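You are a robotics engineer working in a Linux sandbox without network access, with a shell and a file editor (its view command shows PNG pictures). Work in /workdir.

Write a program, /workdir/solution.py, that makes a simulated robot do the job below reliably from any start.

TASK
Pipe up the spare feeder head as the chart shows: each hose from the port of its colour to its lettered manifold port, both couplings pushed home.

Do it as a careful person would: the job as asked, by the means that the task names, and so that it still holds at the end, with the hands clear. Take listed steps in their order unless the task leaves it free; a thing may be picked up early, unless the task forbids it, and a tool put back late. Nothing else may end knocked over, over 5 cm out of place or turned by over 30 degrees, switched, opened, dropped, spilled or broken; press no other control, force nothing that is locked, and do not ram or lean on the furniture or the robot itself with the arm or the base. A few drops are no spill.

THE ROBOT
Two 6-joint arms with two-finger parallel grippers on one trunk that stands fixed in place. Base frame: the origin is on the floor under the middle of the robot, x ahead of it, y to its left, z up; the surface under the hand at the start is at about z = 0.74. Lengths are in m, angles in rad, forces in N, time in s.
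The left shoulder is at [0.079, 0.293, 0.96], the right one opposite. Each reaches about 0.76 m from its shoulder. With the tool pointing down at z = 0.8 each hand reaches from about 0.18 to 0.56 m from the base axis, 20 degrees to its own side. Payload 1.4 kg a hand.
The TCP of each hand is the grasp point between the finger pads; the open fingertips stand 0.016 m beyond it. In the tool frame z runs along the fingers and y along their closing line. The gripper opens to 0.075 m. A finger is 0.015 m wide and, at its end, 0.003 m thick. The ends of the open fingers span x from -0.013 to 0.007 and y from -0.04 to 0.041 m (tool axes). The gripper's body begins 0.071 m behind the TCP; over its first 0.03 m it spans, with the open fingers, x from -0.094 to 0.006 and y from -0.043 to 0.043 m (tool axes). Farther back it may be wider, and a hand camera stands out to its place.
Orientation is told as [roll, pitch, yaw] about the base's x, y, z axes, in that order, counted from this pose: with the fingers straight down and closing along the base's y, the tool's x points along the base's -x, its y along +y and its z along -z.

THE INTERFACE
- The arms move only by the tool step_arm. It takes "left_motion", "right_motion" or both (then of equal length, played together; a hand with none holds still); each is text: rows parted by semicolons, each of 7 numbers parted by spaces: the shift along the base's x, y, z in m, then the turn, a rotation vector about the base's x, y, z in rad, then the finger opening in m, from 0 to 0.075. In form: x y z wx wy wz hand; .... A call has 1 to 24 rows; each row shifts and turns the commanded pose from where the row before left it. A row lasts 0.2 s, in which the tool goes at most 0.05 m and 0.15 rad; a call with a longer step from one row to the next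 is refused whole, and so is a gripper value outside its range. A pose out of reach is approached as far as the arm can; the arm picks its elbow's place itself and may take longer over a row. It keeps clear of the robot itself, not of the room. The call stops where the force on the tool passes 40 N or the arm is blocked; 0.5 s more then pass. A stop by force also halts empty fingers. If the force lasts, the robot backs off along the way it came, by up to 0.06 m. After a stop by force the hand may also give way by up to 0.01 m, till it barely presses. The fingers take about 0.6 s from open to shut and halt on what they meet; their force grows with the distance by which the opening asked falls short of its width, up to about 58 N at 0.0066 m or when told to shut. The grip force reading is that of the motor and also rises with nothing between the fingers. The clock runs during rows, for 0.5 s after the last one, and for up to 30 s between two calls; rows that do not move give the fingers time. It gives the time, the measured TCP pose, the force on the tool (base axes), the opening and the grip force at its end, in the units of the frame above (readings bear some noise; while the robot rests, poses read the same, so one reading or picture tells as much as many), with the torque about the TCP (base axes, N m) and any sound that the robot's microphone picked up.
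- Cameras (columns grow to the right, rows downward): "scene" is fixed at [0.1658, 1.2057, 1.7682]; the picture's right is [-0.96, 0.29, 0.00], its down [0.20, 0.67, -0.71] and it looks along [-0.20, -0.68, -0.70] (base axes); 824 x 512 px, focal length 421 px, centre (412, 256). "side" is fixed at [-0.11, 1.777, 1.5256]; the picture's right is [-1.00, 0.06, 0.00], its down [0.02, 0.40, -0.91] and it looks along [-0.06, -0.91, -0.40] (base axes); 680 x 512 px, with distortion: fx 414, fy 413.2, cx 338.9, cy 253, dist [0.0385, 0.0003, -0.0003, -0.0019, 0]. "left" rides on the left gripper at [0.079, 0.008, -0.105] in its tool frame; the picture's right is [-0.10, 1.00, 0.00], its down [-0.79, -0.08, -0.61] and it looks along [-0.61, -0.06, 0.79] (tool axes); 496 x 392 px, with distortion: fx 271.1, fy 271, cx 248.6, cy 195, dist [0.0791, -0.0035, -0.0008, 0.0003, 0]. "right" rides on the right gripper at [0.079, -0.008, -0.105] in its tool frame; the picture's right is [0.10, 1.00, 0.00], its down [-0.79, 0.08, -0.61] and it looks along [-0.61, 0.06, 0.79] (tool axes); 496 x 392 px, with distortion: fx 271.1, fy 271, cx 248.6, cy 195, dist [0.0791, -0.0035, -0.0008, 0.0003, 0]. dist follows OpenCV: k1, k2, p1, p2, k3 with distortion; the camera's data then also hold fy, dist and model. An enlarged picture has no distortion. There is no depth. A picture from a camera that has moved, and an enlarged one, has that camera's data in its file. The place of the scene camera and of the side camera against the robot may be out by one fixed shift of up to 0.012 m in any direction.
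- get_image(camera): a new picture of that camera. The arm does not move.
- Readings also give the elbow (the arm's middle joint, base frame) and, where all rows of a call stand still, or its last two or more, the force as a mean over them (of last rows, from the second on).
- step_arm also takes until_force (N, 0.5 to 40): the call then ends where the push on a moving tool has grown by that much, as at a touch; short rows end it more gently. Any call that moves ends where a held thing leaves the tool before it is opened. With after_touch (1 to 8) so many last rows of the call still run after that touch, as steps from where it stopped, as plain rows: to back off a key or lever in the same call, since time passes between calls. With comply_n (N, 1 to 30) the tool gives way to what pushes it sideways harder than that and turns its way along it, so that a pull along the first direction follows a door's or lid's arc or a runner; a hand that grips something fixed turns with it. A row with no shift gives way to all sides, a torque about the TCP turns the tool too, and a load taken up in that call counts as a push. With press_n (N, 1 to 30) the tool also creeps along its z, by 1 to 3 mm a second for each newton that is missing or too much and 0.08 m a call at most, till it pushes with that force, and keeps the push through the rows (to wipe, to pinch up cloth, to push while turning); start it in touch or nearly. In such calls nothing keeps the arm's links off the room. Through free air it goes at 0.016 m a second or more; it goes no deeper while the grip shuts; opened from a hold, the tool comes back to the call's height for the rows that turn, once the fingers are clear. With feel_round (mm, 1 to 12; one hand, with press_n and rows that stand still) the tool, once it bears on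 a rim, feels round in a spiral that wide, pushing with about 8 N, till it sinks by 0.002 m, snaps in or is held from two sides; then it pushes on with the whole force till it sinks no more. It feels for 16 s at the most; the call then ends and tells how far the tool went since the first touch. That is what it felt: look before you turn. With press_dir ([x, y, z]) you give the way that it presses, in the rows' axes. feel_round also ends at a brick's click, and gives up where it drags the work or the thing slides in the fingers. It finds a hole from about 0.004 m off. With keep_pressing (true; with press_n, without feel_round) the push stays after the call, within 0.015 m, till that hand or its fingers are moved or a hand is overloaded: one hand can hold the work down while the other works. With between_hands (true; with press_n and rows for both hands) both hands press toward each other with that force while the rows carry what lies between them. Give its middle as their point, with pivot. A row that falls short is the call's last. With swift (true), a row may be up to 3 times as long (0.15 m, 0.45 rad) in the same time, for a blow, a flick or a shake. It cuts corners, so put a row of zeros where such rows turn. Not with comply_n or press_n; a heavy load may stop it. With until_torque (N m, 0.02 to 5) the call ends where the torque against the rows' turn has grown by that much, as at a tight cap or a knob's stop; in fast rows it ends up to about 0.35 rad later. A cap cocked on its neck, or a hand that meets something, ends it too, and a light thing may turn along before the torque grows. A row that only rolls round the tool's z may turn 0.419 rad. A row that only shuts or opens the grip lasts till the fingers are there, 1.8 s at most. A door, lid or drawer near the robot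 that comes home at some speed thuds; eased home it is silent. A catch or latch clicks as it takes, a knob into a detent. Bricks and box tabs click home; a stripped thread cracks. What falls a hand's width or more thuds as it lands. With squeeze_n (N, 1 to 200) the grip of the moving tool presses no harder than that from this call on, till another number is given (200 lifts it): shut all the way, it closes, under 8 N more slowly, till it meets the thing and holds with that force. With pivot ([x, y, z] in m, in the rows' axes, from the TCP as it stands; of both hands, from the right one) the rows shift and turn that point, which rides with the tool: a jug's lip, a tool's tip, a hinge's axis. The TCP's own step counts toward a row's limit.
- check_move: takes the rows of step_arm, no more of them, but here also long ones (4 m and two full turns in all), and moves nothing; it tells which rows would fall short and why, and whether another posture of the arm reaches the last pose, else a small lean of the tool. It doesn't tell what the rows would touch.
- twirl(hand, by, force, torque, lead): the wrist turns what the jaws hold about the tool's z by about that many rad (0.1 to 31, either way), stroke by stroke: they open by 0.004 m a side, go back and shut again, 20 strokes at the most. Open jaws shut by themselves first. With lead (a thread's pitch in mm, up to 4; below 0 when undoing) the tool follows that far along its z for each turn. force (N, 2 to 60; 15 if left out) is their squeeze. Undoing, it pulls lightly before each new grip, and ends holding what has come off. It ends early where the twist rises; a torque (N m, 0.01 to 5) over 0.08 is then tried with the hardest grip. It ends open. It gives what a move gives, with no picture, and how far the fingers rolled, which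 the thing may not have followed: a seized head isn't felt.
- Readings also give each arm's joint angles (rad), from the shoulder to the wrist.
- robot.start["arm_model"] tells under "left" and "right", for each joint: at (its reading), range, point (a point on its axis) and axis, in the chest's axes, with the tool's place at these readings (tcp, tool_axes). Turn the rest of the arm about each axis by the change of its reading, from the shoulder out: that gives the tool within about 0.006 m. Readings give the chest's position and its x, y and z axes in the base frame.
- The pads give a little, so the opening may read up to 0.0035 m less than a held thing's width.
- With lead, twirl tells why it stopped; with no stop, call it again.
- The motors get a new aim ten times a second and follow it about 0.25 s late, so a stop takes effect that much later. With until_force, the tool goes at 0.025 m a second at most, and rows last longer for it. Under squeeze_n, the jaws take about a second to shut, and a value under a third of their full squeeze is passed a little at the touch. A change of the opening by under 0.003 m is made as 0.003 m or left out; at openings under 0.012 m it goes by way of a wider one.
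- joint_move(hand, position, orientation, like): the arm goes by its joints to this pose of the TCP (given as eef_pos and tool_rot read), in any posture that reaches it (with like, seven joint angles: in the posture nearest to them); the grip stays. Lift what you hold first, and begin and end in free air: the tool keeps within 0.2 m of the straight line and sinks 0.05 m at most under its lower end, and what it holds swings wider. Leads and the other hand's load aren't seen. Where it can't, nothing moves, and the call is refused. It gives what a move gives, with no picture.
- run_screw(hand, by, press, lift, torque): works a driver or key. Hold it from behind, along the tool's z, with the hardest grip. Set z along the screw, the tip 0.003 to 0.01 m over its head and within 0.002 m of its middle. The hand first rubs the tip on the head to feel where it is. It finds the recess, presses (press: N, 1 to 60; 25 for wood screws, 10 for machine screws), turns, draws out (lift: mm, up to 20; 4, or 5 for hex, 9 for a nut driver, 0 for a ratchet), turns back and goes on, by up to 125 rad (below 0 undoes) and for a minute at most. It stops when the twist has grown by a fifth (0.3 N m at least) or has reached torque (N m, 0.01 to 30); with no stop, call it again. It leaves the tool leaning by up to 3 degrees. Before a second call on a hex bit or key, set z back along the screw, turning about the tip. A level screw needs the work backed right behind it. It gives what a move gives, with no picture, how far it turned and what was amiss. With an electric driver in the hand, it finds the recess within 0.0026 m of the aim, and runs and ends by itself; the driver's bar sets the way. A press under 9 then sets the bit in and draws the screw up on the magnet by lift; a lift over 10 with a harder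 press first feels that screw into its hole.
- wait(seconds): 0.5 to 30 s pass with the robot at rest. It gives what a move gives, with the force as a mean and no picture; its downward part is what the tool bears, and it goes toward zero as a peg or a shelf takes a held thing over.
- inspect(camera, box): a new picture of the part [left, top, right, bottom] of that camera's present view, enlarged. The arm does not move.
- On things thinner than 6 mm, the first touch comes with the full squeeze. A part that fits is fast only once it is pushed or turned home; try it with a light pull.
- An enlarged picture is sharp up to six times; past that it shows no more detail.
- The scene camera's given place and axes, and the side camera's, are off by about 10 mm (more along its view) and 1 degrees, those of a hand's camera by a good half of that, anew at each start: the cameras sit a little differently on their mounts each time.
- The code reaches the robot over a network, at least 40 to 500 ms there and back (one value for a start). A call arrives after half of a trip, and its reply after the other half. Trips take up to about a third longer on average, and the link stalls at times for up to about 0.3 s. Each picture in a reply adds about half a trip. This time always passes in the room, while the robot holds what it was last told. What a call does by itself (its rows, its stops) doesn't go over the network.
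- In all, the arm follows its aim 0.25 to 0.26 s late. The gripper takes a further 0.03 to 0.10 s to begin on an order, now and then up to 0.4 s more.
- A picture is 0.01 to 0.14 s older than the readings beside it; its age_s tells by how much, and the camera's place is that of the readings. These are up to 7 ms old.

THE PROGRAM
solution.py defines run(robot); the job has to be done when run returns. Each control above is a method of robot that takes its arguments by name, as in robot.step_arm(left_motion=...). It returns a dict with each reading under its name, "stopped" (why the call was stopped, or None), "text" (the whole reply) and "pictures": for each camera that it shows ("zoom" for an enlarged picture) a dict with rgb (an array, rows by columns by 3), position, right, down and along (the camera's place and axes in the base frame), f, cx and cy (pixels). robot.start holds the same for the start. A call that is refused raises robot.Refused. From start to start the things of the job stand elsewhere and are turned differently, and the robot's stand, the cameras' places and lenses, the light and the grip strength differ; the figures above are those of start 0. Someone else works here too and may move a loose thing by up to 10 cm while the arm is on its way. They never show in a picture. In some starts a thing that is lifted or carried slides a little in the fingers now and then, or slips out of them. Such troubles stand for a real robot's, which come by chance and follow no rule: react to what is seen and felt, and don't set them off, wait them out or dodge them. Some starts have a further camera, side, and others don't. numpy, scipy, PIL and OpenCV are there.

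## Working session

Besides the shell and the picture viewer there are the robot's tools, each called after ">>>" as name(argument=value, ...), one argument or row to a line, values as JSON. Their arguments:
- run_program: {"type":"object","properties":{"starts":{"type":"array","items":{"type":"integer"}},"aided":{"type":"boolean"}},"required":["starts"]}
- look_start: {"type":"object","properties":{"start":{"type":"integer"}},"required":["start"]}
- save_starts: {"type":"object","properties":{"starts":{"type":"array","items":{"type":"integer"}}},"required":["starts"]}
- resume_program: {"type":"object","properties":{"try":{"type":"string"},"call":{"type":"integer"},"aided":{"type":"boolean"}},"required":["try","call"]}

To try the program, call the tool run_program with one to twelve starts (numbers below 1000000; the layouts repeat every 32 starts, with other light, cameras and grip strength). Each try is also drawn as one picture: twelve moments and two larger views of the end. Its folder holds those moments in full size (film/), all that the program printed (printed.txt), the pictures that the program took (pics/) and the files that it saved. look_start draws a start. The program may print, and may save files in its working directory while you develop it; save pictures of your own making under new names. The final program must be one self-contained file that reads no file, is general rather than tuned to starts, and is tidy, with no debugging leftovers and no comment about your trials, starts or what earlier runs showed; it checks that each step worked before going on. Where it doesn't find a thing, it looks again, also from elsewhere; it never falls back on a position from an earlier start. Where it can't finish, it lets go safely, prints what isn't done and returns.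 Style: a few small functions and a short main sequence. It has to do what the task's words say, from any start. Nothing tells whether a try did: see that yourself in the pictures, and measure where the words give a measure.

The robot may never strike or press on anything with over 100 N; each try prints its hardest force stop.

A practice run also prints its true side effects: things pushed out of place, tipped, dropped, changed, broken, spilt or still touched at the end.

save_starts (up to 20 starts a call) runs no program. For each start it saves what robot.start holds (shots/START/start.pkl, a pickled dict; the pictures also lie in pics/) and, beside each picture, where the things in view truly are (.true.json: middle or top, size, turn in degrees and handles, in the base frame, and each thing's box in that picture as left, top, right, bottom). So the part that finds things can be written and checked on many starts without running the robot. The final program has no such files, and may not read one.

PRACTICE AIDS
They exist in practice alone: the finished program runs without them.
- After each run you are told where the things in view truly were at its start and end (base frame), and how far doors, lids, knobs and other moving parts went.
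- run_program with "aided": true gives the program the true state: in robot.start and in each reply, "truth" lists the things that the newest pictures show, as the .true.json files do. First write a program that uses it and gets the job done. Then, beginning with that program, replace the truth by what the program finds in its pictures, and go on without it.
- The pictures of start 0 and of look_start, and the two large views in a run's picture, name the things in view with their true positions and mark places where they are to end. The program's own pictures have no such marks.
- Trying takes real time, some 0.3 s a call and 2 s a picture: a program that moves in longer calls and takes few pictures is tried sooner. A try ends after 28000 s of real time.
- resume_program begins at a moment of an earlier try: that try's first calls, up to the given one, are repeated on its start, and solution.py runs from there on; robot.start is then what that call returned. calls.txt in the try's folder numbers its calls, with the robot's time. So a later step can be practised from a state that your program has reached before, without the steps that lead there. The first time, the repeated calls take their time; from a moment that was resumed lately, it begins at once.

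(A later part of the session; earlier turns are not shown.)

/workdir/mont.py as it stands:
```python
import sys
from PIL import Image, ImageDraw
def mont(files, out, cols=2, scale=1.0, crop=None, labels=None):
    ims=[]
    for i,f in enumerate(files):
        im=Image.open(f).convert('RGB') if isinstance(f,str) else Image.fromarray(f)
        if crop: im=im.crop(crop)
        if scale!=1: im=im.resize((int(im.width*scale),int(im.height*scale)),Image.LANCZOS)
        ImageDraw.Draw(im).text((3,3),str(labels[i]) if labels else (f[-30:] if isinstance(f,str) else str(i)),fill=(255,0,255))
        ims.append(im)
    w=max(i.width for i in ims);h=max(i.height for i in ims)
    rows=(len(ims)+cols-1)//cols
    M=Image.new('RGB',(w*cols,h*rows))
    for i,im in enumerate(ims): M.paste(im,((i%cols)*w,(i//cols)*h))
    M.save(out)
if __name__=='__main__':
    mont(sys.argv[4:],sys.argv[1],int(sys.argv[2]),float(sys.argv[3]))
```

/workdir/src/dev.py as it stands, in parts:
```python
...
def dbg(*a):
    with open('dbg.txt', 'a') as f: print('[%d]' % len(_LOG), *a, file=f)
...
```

```bash
cd /workdir && python sm.py 031 && cat stops.py fl.sh cl.py mm.py && python stops.py 031 | grep -v "was blocked" | head -30
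```

```text
031_start17 
  R@51  P.* ? P.*
  W@110  r25v l90v P.* P.*
  Y@202  r90v l72v P.* P.*
  B@291  l54v l90v P.* ? P.*
  G@381  l90v ? l54v P/.* ? P/.....v P/.....v P.....v P.....gvg Uv P.* P.....  end@900 3601 cpu 118
031_start20 
  R@51  l90v P/v P.* P.*
  W@146  r25v l25v P~ P/.v l25v ? l54v P.* P.*
  Y@295  r90v P.* ? ? ?g Uv l25v ? ? ? ? ? ? ? ?
  B@395  l72v P.* ? P/.*
  G@469  l25v P.* l54v P/.*
  Y@555  ? ? ? ? ? ? ? ? ? ? ? ? ? ? ? ?  end@593 2987 cpu 86
031_start23 
  R@51  P.* P.*
  W@110  r54v P.* P.*
  Y@184  r25v P.* P.*
  B@259  l90v P.* Pv P.*
  G@346  l25v P.* l54v P.*g
  S@440 0123456789  end@519 2037 cpu 53
031_start25 
  R@51  P.* P.*
  W@112  r25v P.* P.*
  Y@187  l90v P.* P.*
  B@261  l72v P.* P.*
  G@336  P..* ? ? P/.v P/.g*g
  S@439 0123456789  end@517 2126 cpu 53
031_start28 
  R@51  l90v P.* P.*
  W@123  r25v P.* P.v P.*
  Y@213  r54v P.* P.*
  B@289  l90x l54v P.* P.*
  G@372  l54v P.* l25x l54v P.*g
  S@472 0123456789  end@544 2236 cpu 62
031_start29 
  R@51  P.* P.*
  W@110  r54v P.* P.*
  Y@188  r108v P.* l72v P.*
  B@277  l72v P.* P.*
  G@352  l54v P.* P.*g
  S@432 0123456789  end@504 1950 cpu 56
031_start31 
  R@51  l162~ ? ? ? ? ? ? ? ?
  W@72  r72v P.* P.*
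  Y@147  r108v P.* P.*
  B@224  l72x l108x l108v l72v P.* P.*
  G@333  l108v P.* P.*
  R@407  l54~ l54v l90v l108v P.* P/x P/x l54v P.vg Uv P.v P~ l90~ r25v P.* P/.*g
  S@663 0123456789  end@727 2842 cpu 100
031_start34 
  R@52  l108v l54v P.* P.*
  W@141  ? r54v P.* Pv ? P/.*
  Y@230  P.* P.*
  B@287  P.* ? P/.*
  G@347  l25v P.* P.*g
  S@427 0123456789  end@493 1885 cpu 53
031_start36 
  R@52  P.* P.*
  W@110  r25v l25v l25v l108v l90v Px l108v l54v P.* P.*
  Y@298  r72v P.* P.*
  B@371  l72v P.* P.*
  G@444  l54v P.* ? ? l72V l72v l25/v P.*g
  S@564 01234567!89
  R@628  ? ? ?g Uv P.* P/.*g
  S@705 0123456789  end@769 3102 cpu 87
031_start38 
  R@53  l162v P.* P.*
  W@128  l54v l25v l72v ? ? l126v P.* P.*
  Y@253  r72v P/.* P.*
  B@328  l72v P.* P.*
  G@402  l126v P/.* P/.*g
  S@480 0123456789  end@544 2223 cpu 69
031_start43 
  R@57  P.* P.*
  W@116  P.* P/V P/v P.*
  Y@202  r54v P.* P.*
  B@277  l72v P.* P.*
  G@352  l108v P.* P.*g
  S@434 0123456789  end@498 2007 cpu 55
031_start47 
  R@51  l144v P.* ? ? l54v ? P.*
  W@143  r54v ? l25v P.* P.*
  Y@241  r126v l72v l72v P.v P.v l54v l25v ? l108v l108v l108v l72v P.* l72v l72v ? ? ?g Uv r54v P.* P/.*
  B@577  P.* ? P.*
  G@637  l54v P.* P....*g
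  S@759 0123456789  end@826 3237 cpu 111
import lg,sys
for run in sys.argv[1:]:
    st,L=lg.load(run);out=[]
    for i,(n,k,r) in enumerate(L):
        s=r.get('stopped');h=r.get('heard')
        if (s and 'until_force' not in k) or (h and 'snap' not in str(h)):
            side='left' if 'left_motion' in k else 'right'
            out.append('%d %s %s %s|%s'%(i+1,side[0],[round(v,2) for v in r[side+'_eef_pos']],str(s).split(':')[1][:28] if s else '',h or ''))
    print(run,'; '.join(out))
#!/bin/sh
# compact log: fl.sh RUN [lo hi]
grep -v -e cand -e " push " -e sighting -e eased -e " down \[" -e "\] at " -e "\] gap" -e chart -e "\] picked" -e "\] close [LR]" -e "\] landings" -e regrip runs/$1/dbg.txt | sed -e 's/np.float64//g' -e 's/ t\(88\|89\|90\|91\|92\))/)/g' -e 's/0\.\([0-9]\)/.\1/g' -e 's/z\[[^]]*\] //' -e 's/side//' -e 's/  */ /g' -e 's/\(find [a-z]*\) \[[^]]*\]/\1/' -e 's/ \(left\|right\) \[[^]]*\]//' -e 's/\[ /[/g' -e 's/\. / /g' | awk -F'[][]' -v lo=${2:-0} -v hi=${3:-9999} '$2>=lo && $2<=hi' | cut -c1-150
import lg,sys,numpy as np
st,L=lg.load(sys.argv[1]);side=sys.argv[4] if len(sys.argv)>4 else 'left'
for i in range(int(sys.argv[2])-1,int(sys.argv[3])):
    n,k,r=L[i]
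    if side+'_eef_pos' not in r: print(i+1,n);continue
    rows=[x for x in k.get(side+'_motion','').split(';') if x]
    tot=np.array([x.split() for x in rows],float)[:,:3].sum(0) if rows else 0
    print(i+1,len(rows),np.round(tot,3),np.round(r[side+'_eef_pos'],3),np.degrees(r[side+'_tool_rot']).round(),np.round(r[side+'_force']),r[side+'_width'],np.round(r[side+'_joint angles'],2)[[0,1,3,4,5,6]],str(r['stopped'] or '')[:60],r.get('heard') or '')
import sys,lg
from mont import mont
def mm(spec,cols=4,scale=0.7,flip=True,out='v/a.png'):
    I=[];Lb=[]
    for run,calls in spec:
        P=dict(lg.pics(run))
        for c in calls:
            im=lg.img(P[c]);I.append(im[::-1,::-1].copy() if flip else im);Lb.append('%s:%d'%(run.split('start')[-1],c))
    mont(I,out,cols,scale,labels=Lb)
if __name__=='__main__':
    spec=[]
    for a in sys.argv[3:]:
        r,c=a.split(':');spec.append((r,[int(x) for x in c.split(',')]))
    mm(spec,int(sys.argv[1]),float(sys.argv[2]))
```

```bash
cd /workdir && python stops.py $(ls runs | grep 031_start) | sed 's/[0-9]* l \[[^]]*\]  the arm was blocked; the co|; //g' | cut -c1-900; ./fl.sh 031_start20 290 400 | grep -v "near\|aside\|ring"
```

```text
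031_start17 774 l [0.44, -0.01, 0.79]  the force on the tool passe|; 775 l [0.44, -0.01, 0.79]  the force on the tool passe|; 776 l [0.44, -0.01, 0.79]  the force on the tool passe|; 795 l [0.39, 0.08, 0.79] |pop
031_start20 73 l [0.4, -0.1, 0.75]  the force on the tool passe|; 351 l [0.39, 0.22, 0.78] |pop; 372 l [0.35, -0.0, 0.76] |thud; 373 l [0.35, -0.0, 0.83] |thud
031_start23 437 l [0.45, 0.31, 0.79]  the arm was blocked; the co|
031_start25 
031_start28 296 l [0.66, 0.19, 0.76]  the held thing left the too|; 483 l [0.45, 0.26, 0.79]  the arm was blocked; the co|
031_start29 450 l [0.45, 0.22, 0.79]  the arm was blocked; the co|
031_start31 518 l [0.27, 0.22, 0.76]  the force on the tool passe|; 538 l [0.39, 0.26, 0.78] |pop; 667 l [0.45, 0.31, 0.78]  the arm was blocked; the co|
031_start34 199 l [0.37, 0.34, 0.76]  the force on the tool passe|; 453 l [0.45, 0.22, 0.79]  the arm was blocked; the co|
031_start36 502 l [0.37, 0.05, 0.79]  the force on the tool passe|pop; 636 l [0.4, 0.31, 0.79] |pop; 723 l [0.45, 0.27, 0.79]  the arm was blocked; the co|
031_start38 505 l [0.45, 0.27, 0.79]  the arm was blocked; the co|
031_start43 157 l [0.29, 0.42, 0.77]  the force on the tool passe|; 459 l [0.45, 0.27, 0.79]  the arm was blocked; the co|
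031_start47 481 l [0.33, 0.23, 0.77] |thud; 493 l [0.39, 0.36, 0.79] |pop; 494 l [0.48, 0.3, 1.27] |thud; 572 l [0.45, 0.22, 0.79]  the arm was blocked; the co|snap; 764 l [0.45, 0.31, 0.79]  the arm was blocked; the co|
[295] find yellow R c1.44 s.090 [.578 -.127] h-26 +1 (.656 -.107 9 h-38) (.626 -.171 9 h-43 t93)
[297] a [0 0 0.] [0 0.]
[302] spot [-.14 -.38 -.03] -75.0 .33
[306] set down True .0051 None (.444 -.173 11 h-48 t95) (.356 -.185 18 h-66 t99)
[312] find yellow L c.00 s.025 [.443 -.169] h-31 +1 PLUG (.444 -.173 10 h-47 t94) (.349 -.193 11 h-73 t98)
[314] a [0 0 0.] [0 0.]
[319] spread .75 [.4005 .3963]
[326] sight fit .68 hold [3.3 .8 -2.4 -9 4.3 .2]
[343] find yellow None (.467 .218 40 h12) (.272 .210 -193 h-61 t26)
[345] find yellow None (.467 .218 40 h12) (.272 .210 -193 h-61 t26)
[347] find yellow None (.467 .218 40 h12) (.272 .210 -193 h-61 t26)
[351] drawn .0159 pop None
[351] unplugged .0159 pop None
[351] spot [-.08 .16 -.03] -15.0 .74
[355] set down True .0159 None (.386 .333 16 h-66 t93) (.310 .611 12 h-78 t74)
[359] find yellow L c1.39 s.025 [.313 .355] h-108 -1 (.298 .339 11 h-127 t96) (.239 .496 10 h-172 t95)
[361] a [0 -0 0.] [.1 0 ]
[366] spot [-.11 -.17 -.03] 3.0 .72
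[371] set down True .0168 None (.354 -.005 18 h2 t98) (.152 -.013 -303 h-146 t24)
[375] find yellow None (.141 .176 -683 h-67 t80) (.252 .149 -724 h-110 t56)
[378] find yellow None (.141 .176 -683 h-67 t80) (.252 .149 -724 h-110 t56)
[381] find yellow None (.141 .176 -683 h-67 t80) (.252 .149 -724 h-110 t56)
[384] find yellow None (.141 .176 -683 h-67 t80) (.252 .149 -724 h-110 t56)
[387] find yellow None (.141 .176 -683 h-67 t80) (.252 .149 -724 h-110 t56)
[389] find yellow None (.141 .176 -683 h-67 t80) (.252 .149 -724 h-110 t56)
[391] find yellow None (.141 .176 -683 h-67 t80) (.252 .149 -724 h-110 t56)
[393] find yellow None (.141 .176 -683 h-67 t80) (.252 .149 -724 h-110 t56)
[395] find blue L c1.32 s.072 [.64 .085] h-73 -1 (.651 .032 8 h-68) (.595 .009 8 h-68)
[397] a [0 0 0.] [0 0.]
```

```bash
cd /workdir && ./fl.sh 031_start17 380 560 | grep -v "near\|ring"; grep -E "push|\] at |ring" runs/031_start17/dbg.txt | awk -F'[][]' '$2>425 && $2<470' | cut -c1-110
```

```text
[381] find green L c1.07 s.090 [.553 .467] h-3 -1 (.669 .480 8 h10) (.681 .421 8 h10)
[383] a [0 0 0.] [0 0.]
[388] spot [-.05 -.29 -.03] -15.0 .39
[393] set down True .0048 None (.424 -.168 11 h133 t98) (.439 -.157 10 h125 t94)
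[397] find green None (.425 -.169 10 h139 t94) (.440 -.157 10 h125 t94)
[401] find green L c1.30 s.054 [.388 -.142] h-41 +1 (.425 -.169 10 h139 t94) (.440 -.157 10 h125 t94)
[405] a [-0 -0 -0.] [0 0.]
[410] spot [-.05 .1 -.03] -.0 .55
[415] set down True .0054 None (.411 .272 12 h179 t93) (.395 .373 9 h-168)
[419] find green L c.80 s.025 [.376 .374] h13 -1 PLUG (.408 .273 8 h-177) (.395 .373 9 h-167 t93)
[421] a [-.0058 .0243 -0 ] [.4 0 ]
[426] spread 1.0 [.3735 -.1123]
[433] sight fit .64 hold [6.1 .1 .2 .2 -0 -.2]
[451] find green None (.378 -.077 9 h131) (.467 .083 40 h179)
[455] find green L c.75 s.025 [.36 -.064] h-45 +1 PLUG (.378 -.077 9 h131) (.467 .083 40 h179)
[458] a [-.0204 -.0144 -0 ] [0 1.5]
[466] sight fit .58 hold [-2.5 .4 -.6 -.4 .5 0 ]
[476] drawn .016 None
[478] sight fit .57 hold [-1.8 .2 -1 -.1 .3 .3]
[488] drawn .016 None
[490] sight fit .59 hold [-2.2 .4 -.5 0 .4 .2]
[501] drawn .016 None
[503] sight fit .59 hold [-2.2 .4 -.8 -.4 .4 -0 ]
[515] drawn .016 None
[517] sight fit .60 hold [-2.8 .2 -.2 -.2 .7 0 ]
[529] drawn .016 None
[529] spot [-.16 -.31 -.03] -75.0 .17
[530] set down True .016 None (.347 -.103 9 h110) (.467 .083 40 h-180)
[534] find green L c.14 s.025 [.377 -.07 ] h-49 +1 PLUG (.391 -.085 9 h133) (.467 .083 40 h-180)
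[536] a [-.0191 -.0161 0 ] [0 .9]
[544] sight fit .68 hold [2.8 -.7 1.8 4.2 .1 1 ]
[555] drawn .016 None
[557] sight fit .69 hold [3 -.4 1.7 3.2 .2 .6]
[433] ring 0.77 [0.  0.  1.1]
[435] at [-3.7  1.7  0.8] (0.453 0.084 0.780 h-180 t91)
[436] push 0 tip [-1.8  0.4  0.5] depth -1.8 [-0.4  0.1 -0.9] True 
[437] push 0 tip [-1.4  0.5 -0.1] depth -1.4 [-1.9  0.5  0.1] True 
[438] push 3 tip [1.  0.7 1.2] depth 0.2 [-2.5 -0.3 -0.9] True 
[439] push 3 tip [1.2 0.8 0.6] depth 0.3 [-5.2  0.4  0.9] True 
[440] push 6 tip [3.2 0.4 1.3] depth 1.6 [-6.   0.1  3.1] True 
[441] push 9 tip [6.7 0.5 2.3] depth 4.2 [-8.3  1.4 -6.1] True 
[442] push 9 tip [7.9 0.7 1.8] depth 5.5 [-7.2  0.7  1.2] True 
[443] push 12 tip [9.4 1.1 2.4] depth 6.2 [-11.4   0.   -0.6] True 
[444] push 15 tip [10.6  0.6  2.8] depth 6.6 [-14.8   2.2  -0.8] True 
[445] push 19 tip [11.   0.9  2.6] depth 6.9 [-12.8  -0.4   1.4] True 
[446] push 23 tip [14.8  0.8  3.4] depth 10.8 [-9.6 -0.4  1.3] True SNAP
[466] ring 0.57 [ 0.  -0.5  1.2]
[468] at [-6.8 -1.6  0.6] (0.446 -0.014 0.779 h179 t89)
[469] push 0 tip [-5.6 -1.6  0.4] depth -5.6 [-4.9  0.4  0.7] True 
```

```bash
cd /workdir && cat > t29.py <<'EOF'
import re,glob,sys,numpy as np
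for d in sorted(glob.glob('runs/%s_start*'%sys.argv[1])):
    tr=None
    for l in open(d+'/dbg.txt'):
        m=re.match(r'\[(\d+)\] (\w+)(.*)',l)
        if not m: continue
        n,k,r=m.groups()
        if k=='sight': h=np.array(re.search(r'\[(.*)\]',r)[1].split(),float)
        if k=='ring': ring=r.split()[0]+'(%+.0f %+.0f %+.0f)'%tuple(np.array(re.search(r'\[(.*)\]',r)[1].split(),float))
        if k=='at':
            tip=np.array(re.findall(r'\[([^\]]*)\]',r)[0].split(),float); t=re.search(r'\((\S+) (\S+) (\S+)',r)
            e=tip[0]-(float(t[1])-0.467+0.014)*1000 if t else 0
            tr=['%s:%s y%.3f e%+.0f z%.0f x%.0f p%.0f r%s|'%(d.split('start')[1],n,float(t[2]) if t else 0,e,float(t[3])*1000-780 if t else 0,h[0],h[4],ring)]
        if k=='push' and tr:
            tr.append('%s:%.0f'%(r.split()[0],float(re.search(r'depth (\S+)',r)[1])-e));ok='SNAP' in r
        if k=='eased' and tr:
            if (not ok) if len(sys.argv)<3 else ok: print(*tr,'*' if ok else '')
            tr=None
EOF
python t29.py 031; python cl.py 031_start17 463 476; python mm.py 3 0.9 031_start17:466,478,544,433 031_start47:700 2>&1 | tail -1; grep sight runs/031_start47/dbg.txt | tail -5
```

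```text
17:468 y-0.014 e+0 z-1 x-2 p0 r0.57(+0 -0 +1)| 0:-6 3:-1 3:-0 6:-0 9:-0 12:0 
17:480 y-0.013 e-2 z-1 x-2 p0 r0.56(+0 -0 +1)| 0:-6 3:-1 3:0 6:1 9:1 12:1 
17:492 y-0.013 e-2 z-2 x-2 p0 r0.54(-0 -0 +1)| 0:-6 3:-1 3:1 3:1 6:1 9:2 12:2 
17:505 y-0.012 e-1 z-4 x-2 p0 r0.56(-0 -0 +1)| 0:-6 0:-4 0:-3 3:0 3:1 6:1 9:1 12:1 
17:519 y-0.013 e-0 z0 x-3 p1 r0.54(-1 +0 +1)| 0:-7 0:-5 0:-5 3:0 3:1 6:1 9:1 12:1 
17:546 y-0.013 e-1 z-2 x3 p0 r0.57(-0 +0 +1)| 0:-4 0:-3 3:-1 3:-0 6:0 9:0 12:0 
17:559 y-0.013 e-1 z-4 x3 p0 r0.79(-0 -0 +1)| 0:-7 0:-7 3:-2 3:-0 3:-0 6:-0 9:-0 12:0 
17:573 y-0.014 e-1 z-5 x3 p0 r0.79(-0 -0 +1)| 0:-7 3:-2 3:0 3:0 6:0 9:0 12:0 
17:586 y-0.014 e-1 z-2 x2 p0 r0.79(+1 -0 +1)| 0:-6 0:-6 3:-3 3:-0 3:-0 6:0 9:1 12:1 
17:600 y-0.014 e-2 z0 x2 p0 r0.78(-0 -0 +1)| 0:-6 3:-2 3:0 3:1 6:1 9:1 12:1 
17:626 y-0.015 e-1 z-1 x2 p2 r0.79(+0 -0 +2)| 0:-7 3:-3 3:-0 3:-0 6:0 9:0 12:0 
17:639 y-0.012 e-0 z-2 x2 p2 r0.79(-0 -0 +1)| 0:-7 0:-5 0:-4 3:-1 3:0 6:0 9:0 12:1 
17:653 y-0.014 e+0 z-5 x2 p2 r0.79(-1 -0 +1)| 0:-9 3:-3 3:-1 3:-0 6:-0 9:-0 12:0 
17:666 y-0.013 e-1 z-3 x2 p2 r0.79(+0 +0 +1)| 0:-7 3:-0 3:0 6:0 9:1 12:0 
17:678 y-0.014 e-1 z1 x2 p2 r0.79(-0 -0 +1)| 0:-7 0:-5 0:-4 3:0 3:1 6:1 9:1 12:1 
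17:705 y-0.012 e-1 z-4 x2 p1 r0.79(+0 -0 +1)| 0:-6 0:-6 3:-1 3:-0 6:0 9:0 12:0 
17:718 y-0.014 e-0 z-1 x2 p1 r0.79(-0 +0 +1)| 0:-8 0:-6 0:-4 0:-3 3:-0 3:0 6:0 9:0 12:0 
17:733 y-0.014 e-0 z-3 x2 p2 r0.79(-0 -0 +1)| 0:-8 3:-2 3:-0 3:-0 6:0 9:0 12:1 
17:746 y-0.012 e-1 z-4 x2 p1 r0.79(+0 -0 +1)| 0:-6 3:-0 3:0 6:0 9:0 12:1 
17:758 y-0.015 e-0 z0 x2 p2 r0.79(-0 -0 +1)| 0:-8 0:-6 0:-5 0:-3 3:0 3:2 3:3 6:4 9:7 9:8 12:8 15:8 19:9 23:9 26:0 26:2 26:5 26:6 
17:846 y-0.013 e-2 z-1 x1 p0 r0.80(+0 -0 +2)| 0:-5 3:0 3:1 6:1 9:1 12:1 
17:858 y-0.014 e-1 z-1 x1 p0 r0.79(-0 -0 +1)| 0:-6 3:-1 3:0 6:1 9:0 12:0 
17:870 y-0.014 e-2 z-4 x1 p0 r0.79(-0 -0 +1)| 0:-5 3:-1 3:0 6:0 9:0 12:0 
17:882 y-0.013 e-1 z-1 x-0 p1 r0.79(+1 +0 +1)| 0:-6 0:-4 0:-3 3:-0 3:0 6:0 9:0 12:1 
25:352 y0.031 e-2 z-2 x-2 p-2 r0.59(+1 +0 +1)| 0:-1 0:-1 3:-0 6:-0 9:0 12:0 
25:413 y-0.063 e-2 z0 x8 p0 r0.60(-0 +1 +0)| 0:-0 0:1 3:3 3:3 6:3 9:7 9:8 12:10 
47:696 y-0.016 e-2 z-2 x-1 p-1 r0.71(+1 +0 -2)| 0:-4 0:-2 0:-1 0:0 3:0 6:0 9:0 12:1 
47:710 y-0.015 e-0 z-1 x-1 p-1 r0.62(+0 +0 -1)| 0:-4 0:-3 3:-1 3:-0 6:-0 9:-0 12:0 
47:723 y-0.015 e-0 z-3 x-1 p-0 r0.61(-0 +0 -1)| 0:-5 0:-4 3:-0 3:-0 6:0 9:-0 12:0 
463 2 [0. 0. 0.] [ 0.359 -0.064  0.761] [ -4. -30. -49.] [-1.  0.  2.] 0.016 [0.86 0.74 1.78 0.09 1.5  0.  ]  
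464 19 [0.029 0.05  0.028] [ 0.383 -0.011  0.787] [ -3. -29.   5.] [-2.  1.  1.] 0.016 [0.83 0.67 1.75 0.36 1.93 0.84]  
465 7 [ 0.019 -0.003  0.002] [ 0.405 -0.015  0.788] [ -3. -30.   6.] [-2.  2.  2.] 0.016 [0.8  0.71 1.68 0.36 1.93 0.82]  
466 inspect
467 7 [0.017 0.    0.002] [ 0.419 -0.018  0.789] [ -5. -29.   6.] [-3.  2.  1.] 0.016 [0.77 0.74 1.63 0.37 1.89 0.78]  
468 8 [0.009 0.003 0.001] [ 0.425 -0.016  0.79 ] [ -4. -28.   6.] [-4.  1. -0.] 0.016 [0.76 0.75 1.59 0.4  1.88 0.78]  
469 1 [ 0.002 -0.    -0.   ] [ 0.427 -0.016  0.79 ] [ -4. -28.   6.] [-5.  0.  1.] 0.016 [0.76 0.76 1.58 0.41 1.88 0.77]  
470 2 [ 0.012 -0.003  0.005] [ 0.432 -0.018  0.792] [ -5. -29.   6.] [-6.  1. -1.] 0.016 [0.75 0.76 1.57 0.4  1.89 0.77]  
471 1 [ 0.004  0.    -0.   ] [ 0.433 -0.017  0.791] [ -4. -28.   6.] [-8. -0. -0.] 0.016 [0.75 0.77 1.55 0.42 1.88 0.76]  
472 2 [ 0.012 -0.002  0.005] [ 0.434 -0.017  0.791] [ -4. -28.   5.] [-11.  -0.   2.] 0.016 [0.75 0.78 1.54 0.43 1.88 0.76]  
473 2 [ 0.011 -0.002  0.006] [ 0.435 -0.016  0.791] [ -4. -28.   5.] [-14.   0.   3.] 0.016 [0.74 0.78 1.54 0.42 1.88 0.75]  
474 2 [ 0.01  -0.002  0.007] [ 0.436 -0.016  0.791] [ -4. -28.   5.] [-16.  -0.   3.] 0.016 [0.74 0.78 1.54 0.42 1.88 0.75]  
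475 5 [-0.045  0.009 -0.022] [ 0.429 -0.015  0.788] [ -4. -28.   5.] [-2. -3. -0.] 0.016 [0.75 0.77 1.56 0.42 1.87 0.76]  
476 11 [-0.05  0.    0.  ] [ 0.393 -0.016  0.791] [ -5. -30.   7.] [1. 1. 0.] 0.016 [0.82 0.66 1.75 0.32 1.93 0.84]  
KeyError: 700
[666] sight fit 0.63 hold [-2.6 -0.1 -1.4 -0.1 -1.8 -0.2]
[694] sight fit 0.65 hold [-1.4 -0.3 -0.6  0.1 -0.7 -0.2]
[708] sight fit 0.65 hold [-1.3 -0.1 -1.  -0.1 -0.6 -0.2]
[721] sight fit 0.66 hold [-1.  -0.4 -0.9  0.3 -0.4 -0.2]
[734] sight fit 0.65 hold [-1.3  0.1 -0.2  0.7 -0.4 -0. ]
```

```bash
cd /workdir && python mm.py 3 0.9 031_start17:466,544,557,433 031_start47:694,734 2>&1 | tail -1; python cl.py 031_start17 756 778;  python cl.py 031_start47 692 700
```

```text
756 inspect
757 7 [ 0.02  -0.     0.004] [ 0.422 -0.016  0.792] [ -4. -27.   5.] [-4.  0. -1.] 0.0166 [0.76 0.75 1.57 0.44 1.86 0.77]  
758 8 [0.011 0.001 0.001] [ 0.426 -0.016  0.79 ] [ -4. -27.   4.] [-4.  1.  0.] 0.0166 [0.75 0.77 1.54 0.45 1.86 0.76]  
759 1 [ 0.002 -0.     0.   ] [ 0.428 -0.015  0.79 ] [ -3. -27.   4.] [-4.  1.  0.] 0.0166 [0.75 0.78 1.54 0.45 1.86 0.75]  
760 1 [ 0.002 -0.     0.   ] [ 0.43  -0.015  0.79 ] [ -3. -27.   4.] [-4.  1. -1.] 0.0166 [0.74 0.78 1.53 0.46 1.86 0.75]  
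761 1 [ 0.002 -0.    -0.   ] [ 0.432 -0.014  0.79 ] [ -3. -27.   4.] [-4.  1.  0.] 0.0166 [0.74 0.78 1.52 0.46 1.86 0.75]  
762 1 [ 0.002 -0.     0.   ] [ 0.433 -0.014  0.79 ] [ -3. -27.   4.] [-5.  2.  0.] 0.0166 [0.74 0.78 1.52 0.46 1.86 0.75]  
763 2 [ 0.012 -0.003  0.004] [ 0.438 -0.014  0.791] [ -3. -27.   4.] [-6.  1. -0.] 0.0166 [0.74 0.79 1.52 0.45 1.87 0.74]  
764 1 [ 0.004  0.    -0.   ] [ 0.44  -0.013  0.791] [ -3. -27.   4.] [-7.  1. -2.] 0.0166 [0.73 0.79 1.5  0.47 1.86 0.73]  
765 1 [ 0.002 -0.    -0.   ] [ 0.44  -0.013  0.792] [ -3. -27.   4.] [-8.  1.  0.] 0.0166 [0.73 0.8  1.48 0.48 1.86 0.73]  
766 2 [ 0.012 -0.003  0.005] [ 0.442 -0.013  0.791] [ -3. -27.   4.] [-12.   1.   1.] 0.0166 [0.73 0.81 1.47 0.49 1.86 0.73]  
767 2 [ 0.012 -0.002  0.006] [ 0.446 -0.013  0.792] [ -3. -27.   4.] [-14.   2.   2.] 0.0166 [0.72 0.81 1.47 0.48 1.87 0.72]  
768 1 [0.003 0.    0.001] [ 0.447 -0.012  0.792] [ -3. -27.   4.] [-16.   1.   1.] 0.0166 [0.72 0.82 1.46 0.49 1.87 0.72]  
769 2 [ 0.011 -0.002  0.006] [ 0.448 -0.012  0.792] [ -2. -27.   3.] [-18.   2.   0.] 0.0166 [0.72 0.82 1.44 0.5  1.87 0.71]  
770 2 [ 0.011 -0.002  0.006] [ 0.449 -0.012  0.792] [ -2. -27.   3.] [-20.   2.   1.] 0.0166 [0.72 0.82 1.45 0.49 1.87 0.71]  
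771 6 [-0.     0.     0.001] [ 0.449 -0.012  0.792] [ -2. -27.   3.] [-18.   1.   6.] 0.0166 [0.72 0.82 1.44 0.5  1.87 0.71]  
772 8 [ 0.001 -0.     0.001] [ 0.45  -0.012  0.793] [ -2. -27.   3.] [-17.   1.   2.] 0.0166 [0.72 0.83 1.43 0.52 1.87 0.71]  
773 10 [ 0.001 -0.     0.   ] [ 0.437 -0.01   0.791] [ -1. -24.   1.] [-5. -2.  4.] 0.0166 [0.72 0.82 1.43 0.56 1.83 0.69] stopped in row 8 (left hand): the arm was blocked; the comma 
774 18 [ 0.067 -0.018  0.027] [ 0.439 -0.012  0.791] [ -1. -24.   1.] [-5.  0.  3.] 0.0166 [0.72 0.84 1.41 0.57 1.84 0.69] stopped in row 12 (left hand): the force on the tool passed  
775 16 [ 0.065 -0.017  0.029] [ 0.441 -0.012  0.79 ] [ -1. -25.   2.] [-4. -1.  3.] 0.0166 [0.72 0.84 1.41 0.56 1.85 0.7 ] stopped in row 11 (left hand): the force on the tool passed  
776 16 [ 0.062 -0.016  0.03 ] [ 0.442 -0.013  0.79 ] [ -1. -25.   3.] [-4. -1.  3.] 0.0166 [0.72 0.83 1.42 0.55 1.85 0.71] stopped in row 12 (left hand): the force on the tool passed  
777 1 [-0.    -0.004  0.   ] [ 0.443 -0.013  0.789] [ -3. -27.   4.] [-5. -1.  6.] 0.0166 [0.73 0.82 1.47 0.48 1.87 0.73]  
778 2 [0. 0. 0.] [ 0.444 -0.011  0.788] [ -2. -28.   4.] [-2.  1.  2.] 0.031 [0.73 0.82 1.48 0.48 1.88 0.73]  
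692 16 [0.012 0.067 0.028] [ 0.391 -0.018  0.792] [ -2. -31.   1.] [0. 1. 1.] 0.016 [0.84 0.67 1.74 0.33 1.95 0.77]  
693 6 [0.013 0.    0.   ] [ 0.404 -0.019  0.793] [ -2. -32.   2.] [-2.  1.  2.] 0.016 [0.82 0.7  1.7  0.33 1.95 0.76]  
694 inspect
695 7 [ 0.022  0.002 -0.001] [ 0.421 -0.021  0.791] [ -3. -31.   1.] [-3. -1.  1.] 0.016 [0.78 0.74 1.62 0.35 1.91 0.72]  
696 8 [0.011 0.004 0.001] [ 0.428 -0.019  0.791] [ -3. -31.   1.] [-4. -2.  2.] 0.016 [0.78 0.75 1.61 0.35 1.92 0.7 ]  
697 1 [0.002 0.    0.   ] [ 0.43  -0.019  0.792] [ -3. -31.   1.] [-5. -1.  1.] 0.016 [0.77 0.75 1.6  0.36 1.92 0.7 ]  
698 1 [0.003 0.    0.   ] [ 0.433 -0.019  0.792] [ -2. -31.   1.] [-4. -1.  1.] 0.016 [0.77 0.76 1.58 0.37 1.92 0.7 ]  
699 1 [0.002 0.    0.   ] [ 0.434 -0.019  0.792] [ -2. -31.   1.] [-6. -0.  1.] 0.016 [0.77 0.76 1.57 0.38 1.92 0.7 ]  
700 1 [0.002 0.    0.   ] [ 0.435 -0.018  0.792] [ -2. -31.   1.] [-5. -0.  2.] 0.016 [0.76 0.77 1.57 0.38 1.91 0.69]  
```

View /workdir/v/a.png

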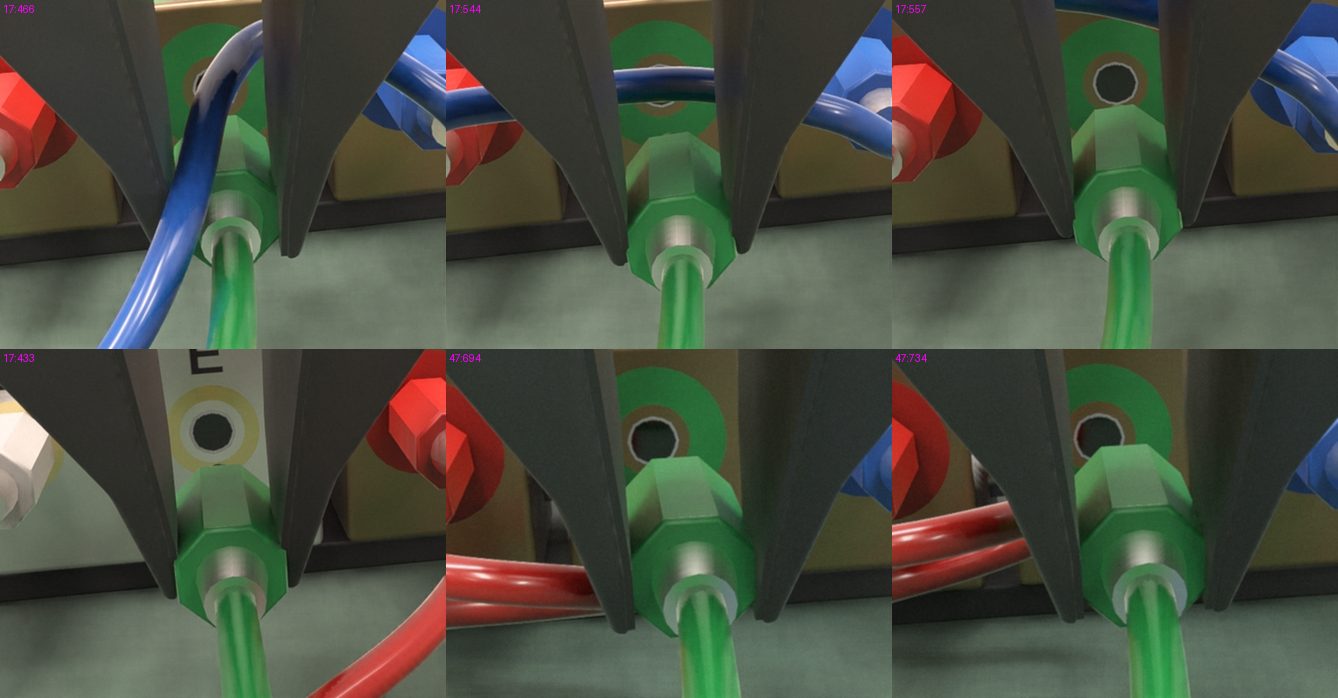

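```bash
cd /workdir; wc -l src/*.py solution.py; cat src/p1_core.py
```

```text
    58 src/dev.py
   277 src/p1_core.py
   273 src/p2_head.py
    79 src/p3_fit.py
   179 src/p4_see.py
   204 src/p5_grasp.py
   440 src/p6_job.py
  1510 solution.py
  3020 total
"""Pipe up the feeder head: five hoses, each from its coloured port to its lettered port."""
from collections import namedtuple
from copy import copy

import cv2
import numpy as np
from scipy.ndimage import gaussian_filter1d, map_coordinates
from scipy.optimize import least_squares
from scipy.spatial.transform import Rotation

BENCH = 0.74
AHEAD, LEFT, UP = np.eye(3)
FINGERS_DOWN = np.diag([-1.0, 1.0, -1.0])


class Failure(Exception):
    """The job can't go on."""


# ---------------------------------------------------------------- geometry (of single poses or arrays of them)

def turn(vector):
    vector = np.asarray(vector, float)
    return Rotation.from_rotvec(vector.reshape(-1, 3)).as_matrix().reshape(*vector.shape, 3)


def about(axis, degrees):
    return turn(np.radians(degrees)[..., None] * axis)


def unit(vector):
    return vector / np.linalg.norm(vector, axis=-1, keepdims=True)


def frame(point=np.zeros(3), axes=np.eye(3)):
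    pose = np.zeros(np.broadcast_shapes(np.shape(point)[:-1], axes.shape[:-2]) + (4, 4))
    pose[..., :3, :3], pose[..., :3, 3], pose[..., 3, 3] = axes, point, 1
    return pose


def place(pose, points):
    points = np.asarray(points)
    return points @ np.swapaxes(pose[..., :3, :3], -1, -2) + (pose[..., None, :3, 3] if pose.ndim > 2 else pose[:3, 3])


def seen_from(pose, points):
    return place(np.linalg.inv(pose), points)


def nudge(six):
    """The pose for a shift and a rotation vector."""
    return frame(six[:3], turn(six[3:6]))


def change(start, end):
    """The shift and the rotation vector, in base axes, from one pose to another."""
    spin = end[..., :3, :3] @ np.swapaxes(start[..., :3, :3], -1, -2)
    vector = Rotation.from_matrix(spin.reshape(-1, 3, 3)).as_rotvec().reshape(spin.shape[:-1])
    return np.concatenate([end[..., :3, 3] - start[..., :3, 3], vector], axis=-1)


def rows_for(six, pace):
    count = int(max(np.linalg.norm(six[:3]) / pace, np.linalg.norm(six[3:]) / 0.14)) + 1
    return [six / count] * count


def shifted(pose, by):
    return frame(by) @ pose


def heading(vector):
    return np.degrees(np.arctan2(vector[..., 1], vector[..., 0]))


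def hand_axes(yaw, tilt):
    """Fingers down, leant forward by tilt, then turned about the vertical by yaw (degrees)."""
    return about(UP, yaw) @ about(-LEFT, tilt) @ FINGERS_DOWN


def combinations(*values):
    """Every combination of these values, one in each row."""
    return np.reshape(np.meshgrid(*values, indexing="ij"), (len(values), -1)).T


def grid(us, vs):
    """Points (u, v, 0), with u along the rows and v along the columns."""
    return combinations(us, vs, [0]).reshape(len(us), len(vs), 3)


# ---------------------------------------------------------------- arms and cameras

WIDE = 0.075
CAMERA = np.array([0.079, 0, -0.105])
SAFE_HEIGHT = 0.89
# How much each joint gives, unseen by its reading, for each metre that the hand reaches out from it.
SAG = np.array([0, 0.04, 0.035, 0, 0, 0])


def crowding(poses):
    """How much farther ahead each of these poses has to be for the hand's camera to clear the robot's chest."""
    x, y, z = np.moveaxis((poses @ np.r_[CAMERA, 1])[..., :3], -1, 0)
    return np.maximum(0.208 - 0.5 * np.maximum(abs(y) - 0.35, 0) - np.maximum(z - 0.99, 0) - x, 0)


class Arm:
    """One arm. Poses are true ones: the calibrated joint offsets are applied to the readings."""
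    JOINTS = [0, 1, 3, 4, 5, 6]

    def __init__(self, robot, side):
        self.robot, self.side, self.sign = robot, side, 1 if side == "left" else -1
        model, chest = robot.start["arm_model"][side], np.array(robot.start["chest position"])
        self.rest, limits, points, axes = (
            np.array(model[key])[self.JOINTS] for key in ("at", "range", "point", "axis"))
        self.points, self.axes = points + chest, unit(axes)
        self.low, self.high = np.maximum(limits[:, 0] + 0.06, [-9, -9, 0.5, -9, -9, -9]), limits[:, 1] - 0.06
        self.tool = frame(chest + model["tcp"], Rotation.from_matrix(np.transpose(model["tool_axes"])).as_matrix())
        self.offsets, self.mount, self.play_angle = np.zeros(6), np.zeros(6), 0.0
        self.grip, self.tint, self.shot, self.sounds = WIDE, None, None, ""
        self.take(robot.start)

    def take(self, reply):
        self.reply = reply
        self.sounds += str(reply.get("heard") or "")
        self.joints = np.array(reply[self.side + "_joint angles"])[self.JOINTS]
        self.read = frame(reply[self.side + "_eef_pos"],
                          Rotation.from_euler("xyz", reply[self.side + "_tool_rot"]).as_matrix() @ FINGERS_DOWN)
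        self.width = reply[self.side + "_width"]
        self.force = np.array(reply[self.side + "_force"])

    def heard(self, sound):
        """Whether this sound has come since it was last asked for."""
        came, self.sounds = sound in self.sounds, self.sounds.replace(sound, "")
        return came

    def chain(self, joints):
        """The tool's pose, and a point on each joint's axis with that axis."""
        spins = turn(self.axes * (joints - self.rest)[..., None])
        links = frame(self.points - (spins @ self.points[..., None])[..., 0], spins)
        for i in range(1, 6):
            links[..., i, :, :] = links[..., i - 1, :, :] @ links[..., i, :, :]
        points, axes = ((links[..., :3, :3] @ rest[..., None])[..., 0] for rest in (self.points, self.axes))
        return links[..., 5, :, :] @ self.tool, points + links[..., :3, 3], axes

    def correction(self, joints):
        """What takes a pose as read at these joint angles to the true one."""
        read, points, axes = self.chain(joints)
        levers = (np.cross(place(read, [-0.035, 0, -0.13]) - points, -UP) * axes).sum(axis=1)
        slack = SAG * (levers - 0.27) + np.eye(6)[4] * self.play_angle * np.tanh(levers[4] / 0.004)
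        return self.chain(joints + self.offsets + slack)[0] @ np.linalg.inv(read)

    @property
    def pose(self):
        return self.correction(self.joints) @ self.read

    def solve(self, poses, lever=0.2):
        """The joint readings that come nearest to these poses, and whether they reach them."""
        joints = np.zeros(poses.shape[:-2] + (6,)) + [0, 0.6, 1.5, 0.8, 1.57, 0]
        joints[..., 0] = np.radians(heading(poses[..., :3, 3] - self.points[0])) * self.axes[0, 2]
        weights = np.repeat([1, lever], 3)
        for _ in range(25):
            now, points, axes = self.chain(joints + self.offsets)
            miss = change(now, poses) * weights
            slopes = np.concatenate([np.cross(axes, now[..., None, :3, 3] - points), axes], axis=-1) * weights
            pull = (slopes @ miss[..., None])[..., 0]
            free = np.where(pull > 0, joints < self.high, joints > self.low)[..., None]
            normal = slopes * free @ np.swapaxes(slopes * free, -1, -2) + 3e-4 * np.eye(6)
            step = np.linalg.solve(normal, pull[..., None] * free)[..., 0]
            step /= np.maximum(1, np.abs(step).max(axis=-1, keepdims=True) / 0.5)
            joints = np.clip(joints + step, self.low, self.high)
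        return joints, np.linalg.norm(miss, axis=-1) < 0.0005

    def reaches(self, poses):
        return self.solve(poses)[1] & (crowding(poses) == 0)

    def nearest(self, pose):
        """This pose, or the nearest that the arm can take."""
        return self.chain(self.solve(pose, lever=0.05)[0] + self.offsets)[0]

    def play(self, rows, **options):
        """Run rows of a shift and a turn each. False if they were stopped."""
        for first in range(0, len(rows), 24):
            text = ";".join(" ".join("%.5f" % v for v in (*row, self.grip)) for row in rows[first:first + 24])
            self.take(self.robot.step_arm(**{self.side + "_motion": text}, **options))
            if self.reply["stopped"]:
                return False
        return True

    def move(self, *poses, pace=0.045):
        """Go through these poses in straight lines, at pace metres a row, and ease into the last."""
        rows, last = [], self.read
        for pose, joints in zip(poses, self.solve(np.array(poses))[0]):
            goal = np.linalg.inv(self.correction(joints)) @ pose
            rows += rows_for(change(last, goal), pace)
            last = goal
        return self.play(rows[:-1] + [rows[-1] * part for part in (0.55, 0.27, 0.12, 0.06, 0)])

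    def route(self, *stops):
        """Poses that lead the joints evenly through these stops, or as near to them as they can come."""
        path = np.vstack([self.joints, self.solve(np.array(stops), lever=0.05)[0]])
        legs = [np.linspace(a, b, int(np.abs(b - a).max() / 0.27) + 2)[1:] for a, b in zip(path, path[1:])]
        poses = self.chain(np.vstack(legs) + self.offsets)[0]
        return list(shifted(poses, np.outer(crowding(poses), AHEAD)))

    def travel(self, pose, *then):
        """Go to this pose by way of the free air over the bench, then through the others."""
        ends = [shifted(end, UP * max(0, SAFE_HEIGHT - end[2, 3])) for end in (self.pose, pose)]
        near = np.linalg.norm(change(*ends)[:2]) < 0.04 and np.linalg.norm(change(*ends)[3:]) < 0.35
        return self.move(*self.route(*([] if near else ends), pose), *then)

    def set_grip(self, width, **options):
        self.grip = width
        self.play([np.zeros(6)] * 2, **options)

    def park(self):
        home = frame([0.22, 0.48 * self.sign, 1.0], hand_axes(40 * self.sign, 6))
        if np.linalg.norm(change(self.pose, home)[:3]) > 0.03:
            self.travel(home)

    def look(self, box=None):
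        if box is not None:
            return Shot(self, self.robot.inspect(camera=self.side, box=box)["pictures"]["zoom"])
        self.shot = Shot(self, self.robot.get_image(camera=self.side)["pictures"][self.side])
        return self.shot

    def zoom(self, point, half):
        """An enlarged picture round this point, half pixels to each side."""
        spot = self.shot.pixels(place(self.shot.tool, seen_from(self.pose, point)))
        half = np.array([half, 0.8 * half])
        spot = np.clip(spot, half, self.shot.rgb.shape[1::-1] - half)
        return self.look([int(v) for v in (*spot - half, *spot + half)])


class Shot:
    """A picture of a hand camera."""

    def __init__(self, arm, picture):
        self.arm, self.joints, self.tool_read, self.width = arm, arm.joints, arm.read, arm.width
        self.rgb = picture["rgb"].astype(np.float32)
        self.focal = np.array([picture["f"], picture.get("fy", picture["f"])])
        self.centre = np.array([picture["cx"], picture["cy"]])
        self.dist = np.array(picture.get("dist", np.zeros(5)), float)
        axes = np.transpose([picture["right"], picture["down"], picture["along"]])
        self.read = frame(picture["position"], Rotation.from_matrix(axes).as_matrix())
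        self.update()

    def update(self):
        correction = self.arm.correction(self.joints)
        self.pose, self.tool = correction @ self.read @ nudge(self.arm.mount), correction @ self.tool_read
        self.eye = self.pose[:3, 3]

    def pixels(self, points, pose=None):
        local = seen_from(self.pose if pose is None else pose, points)
        depth = np.maximum(local[..., 2], 1e-3)
        x, y = local[..., 0] / depth, local[..., 1] / depth
        k1, k2, p1, p2, k3 = self.dist
        r2 = np.minimum(x * x + y * y, 4)
        gain = 1 + r2 * (k1 + r2 * (k2 + r2 * k3))
        return np.stack([x * gain + 2 * p1 * x * y + p2 * (r2 + 2 * x * x),
                         y * gain + 2 * p2 * x * y + p1 * (r2 + 2 * y * y)], -1) * self.focal + self.centre

    def on_level(self, pixels, height):
        """Where the rays of these pixels meet a level plane."""
        flat = (np.reshape(pixels, (-1, 1, 2)) - self.centre) / self.focal
        flat = cv2.undistortPoints(flat, np.eye(3), self.dist).reshape(-1, 2)
        rays = np.c_[flat, np.ones(len(flat))] @ self.pose[:3, :3].T
        return self.eye + rays * (height - self.eye[2]) / rays[:, 2:]

    def sample(self, points, image=None):
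        """The image's values where a grid of points shows; zero outside it."""
        return cv2.remap(self.rgb if image is None else image, np.float32(self.pixels(points)), None, cv2.INTER_LINEAR)


def view_of(target, distance, yaw, tilt, roll=0):
    """A pose from which the target shows in the open part of the picture, clear of the fingers."""
    axes = hand_axes(yaw, tilt) @ about(UP, roll)
    return frame(target - axes @ (np.array([-0.33, 0, 0.94]) * distance + CAMERA), axes)
```

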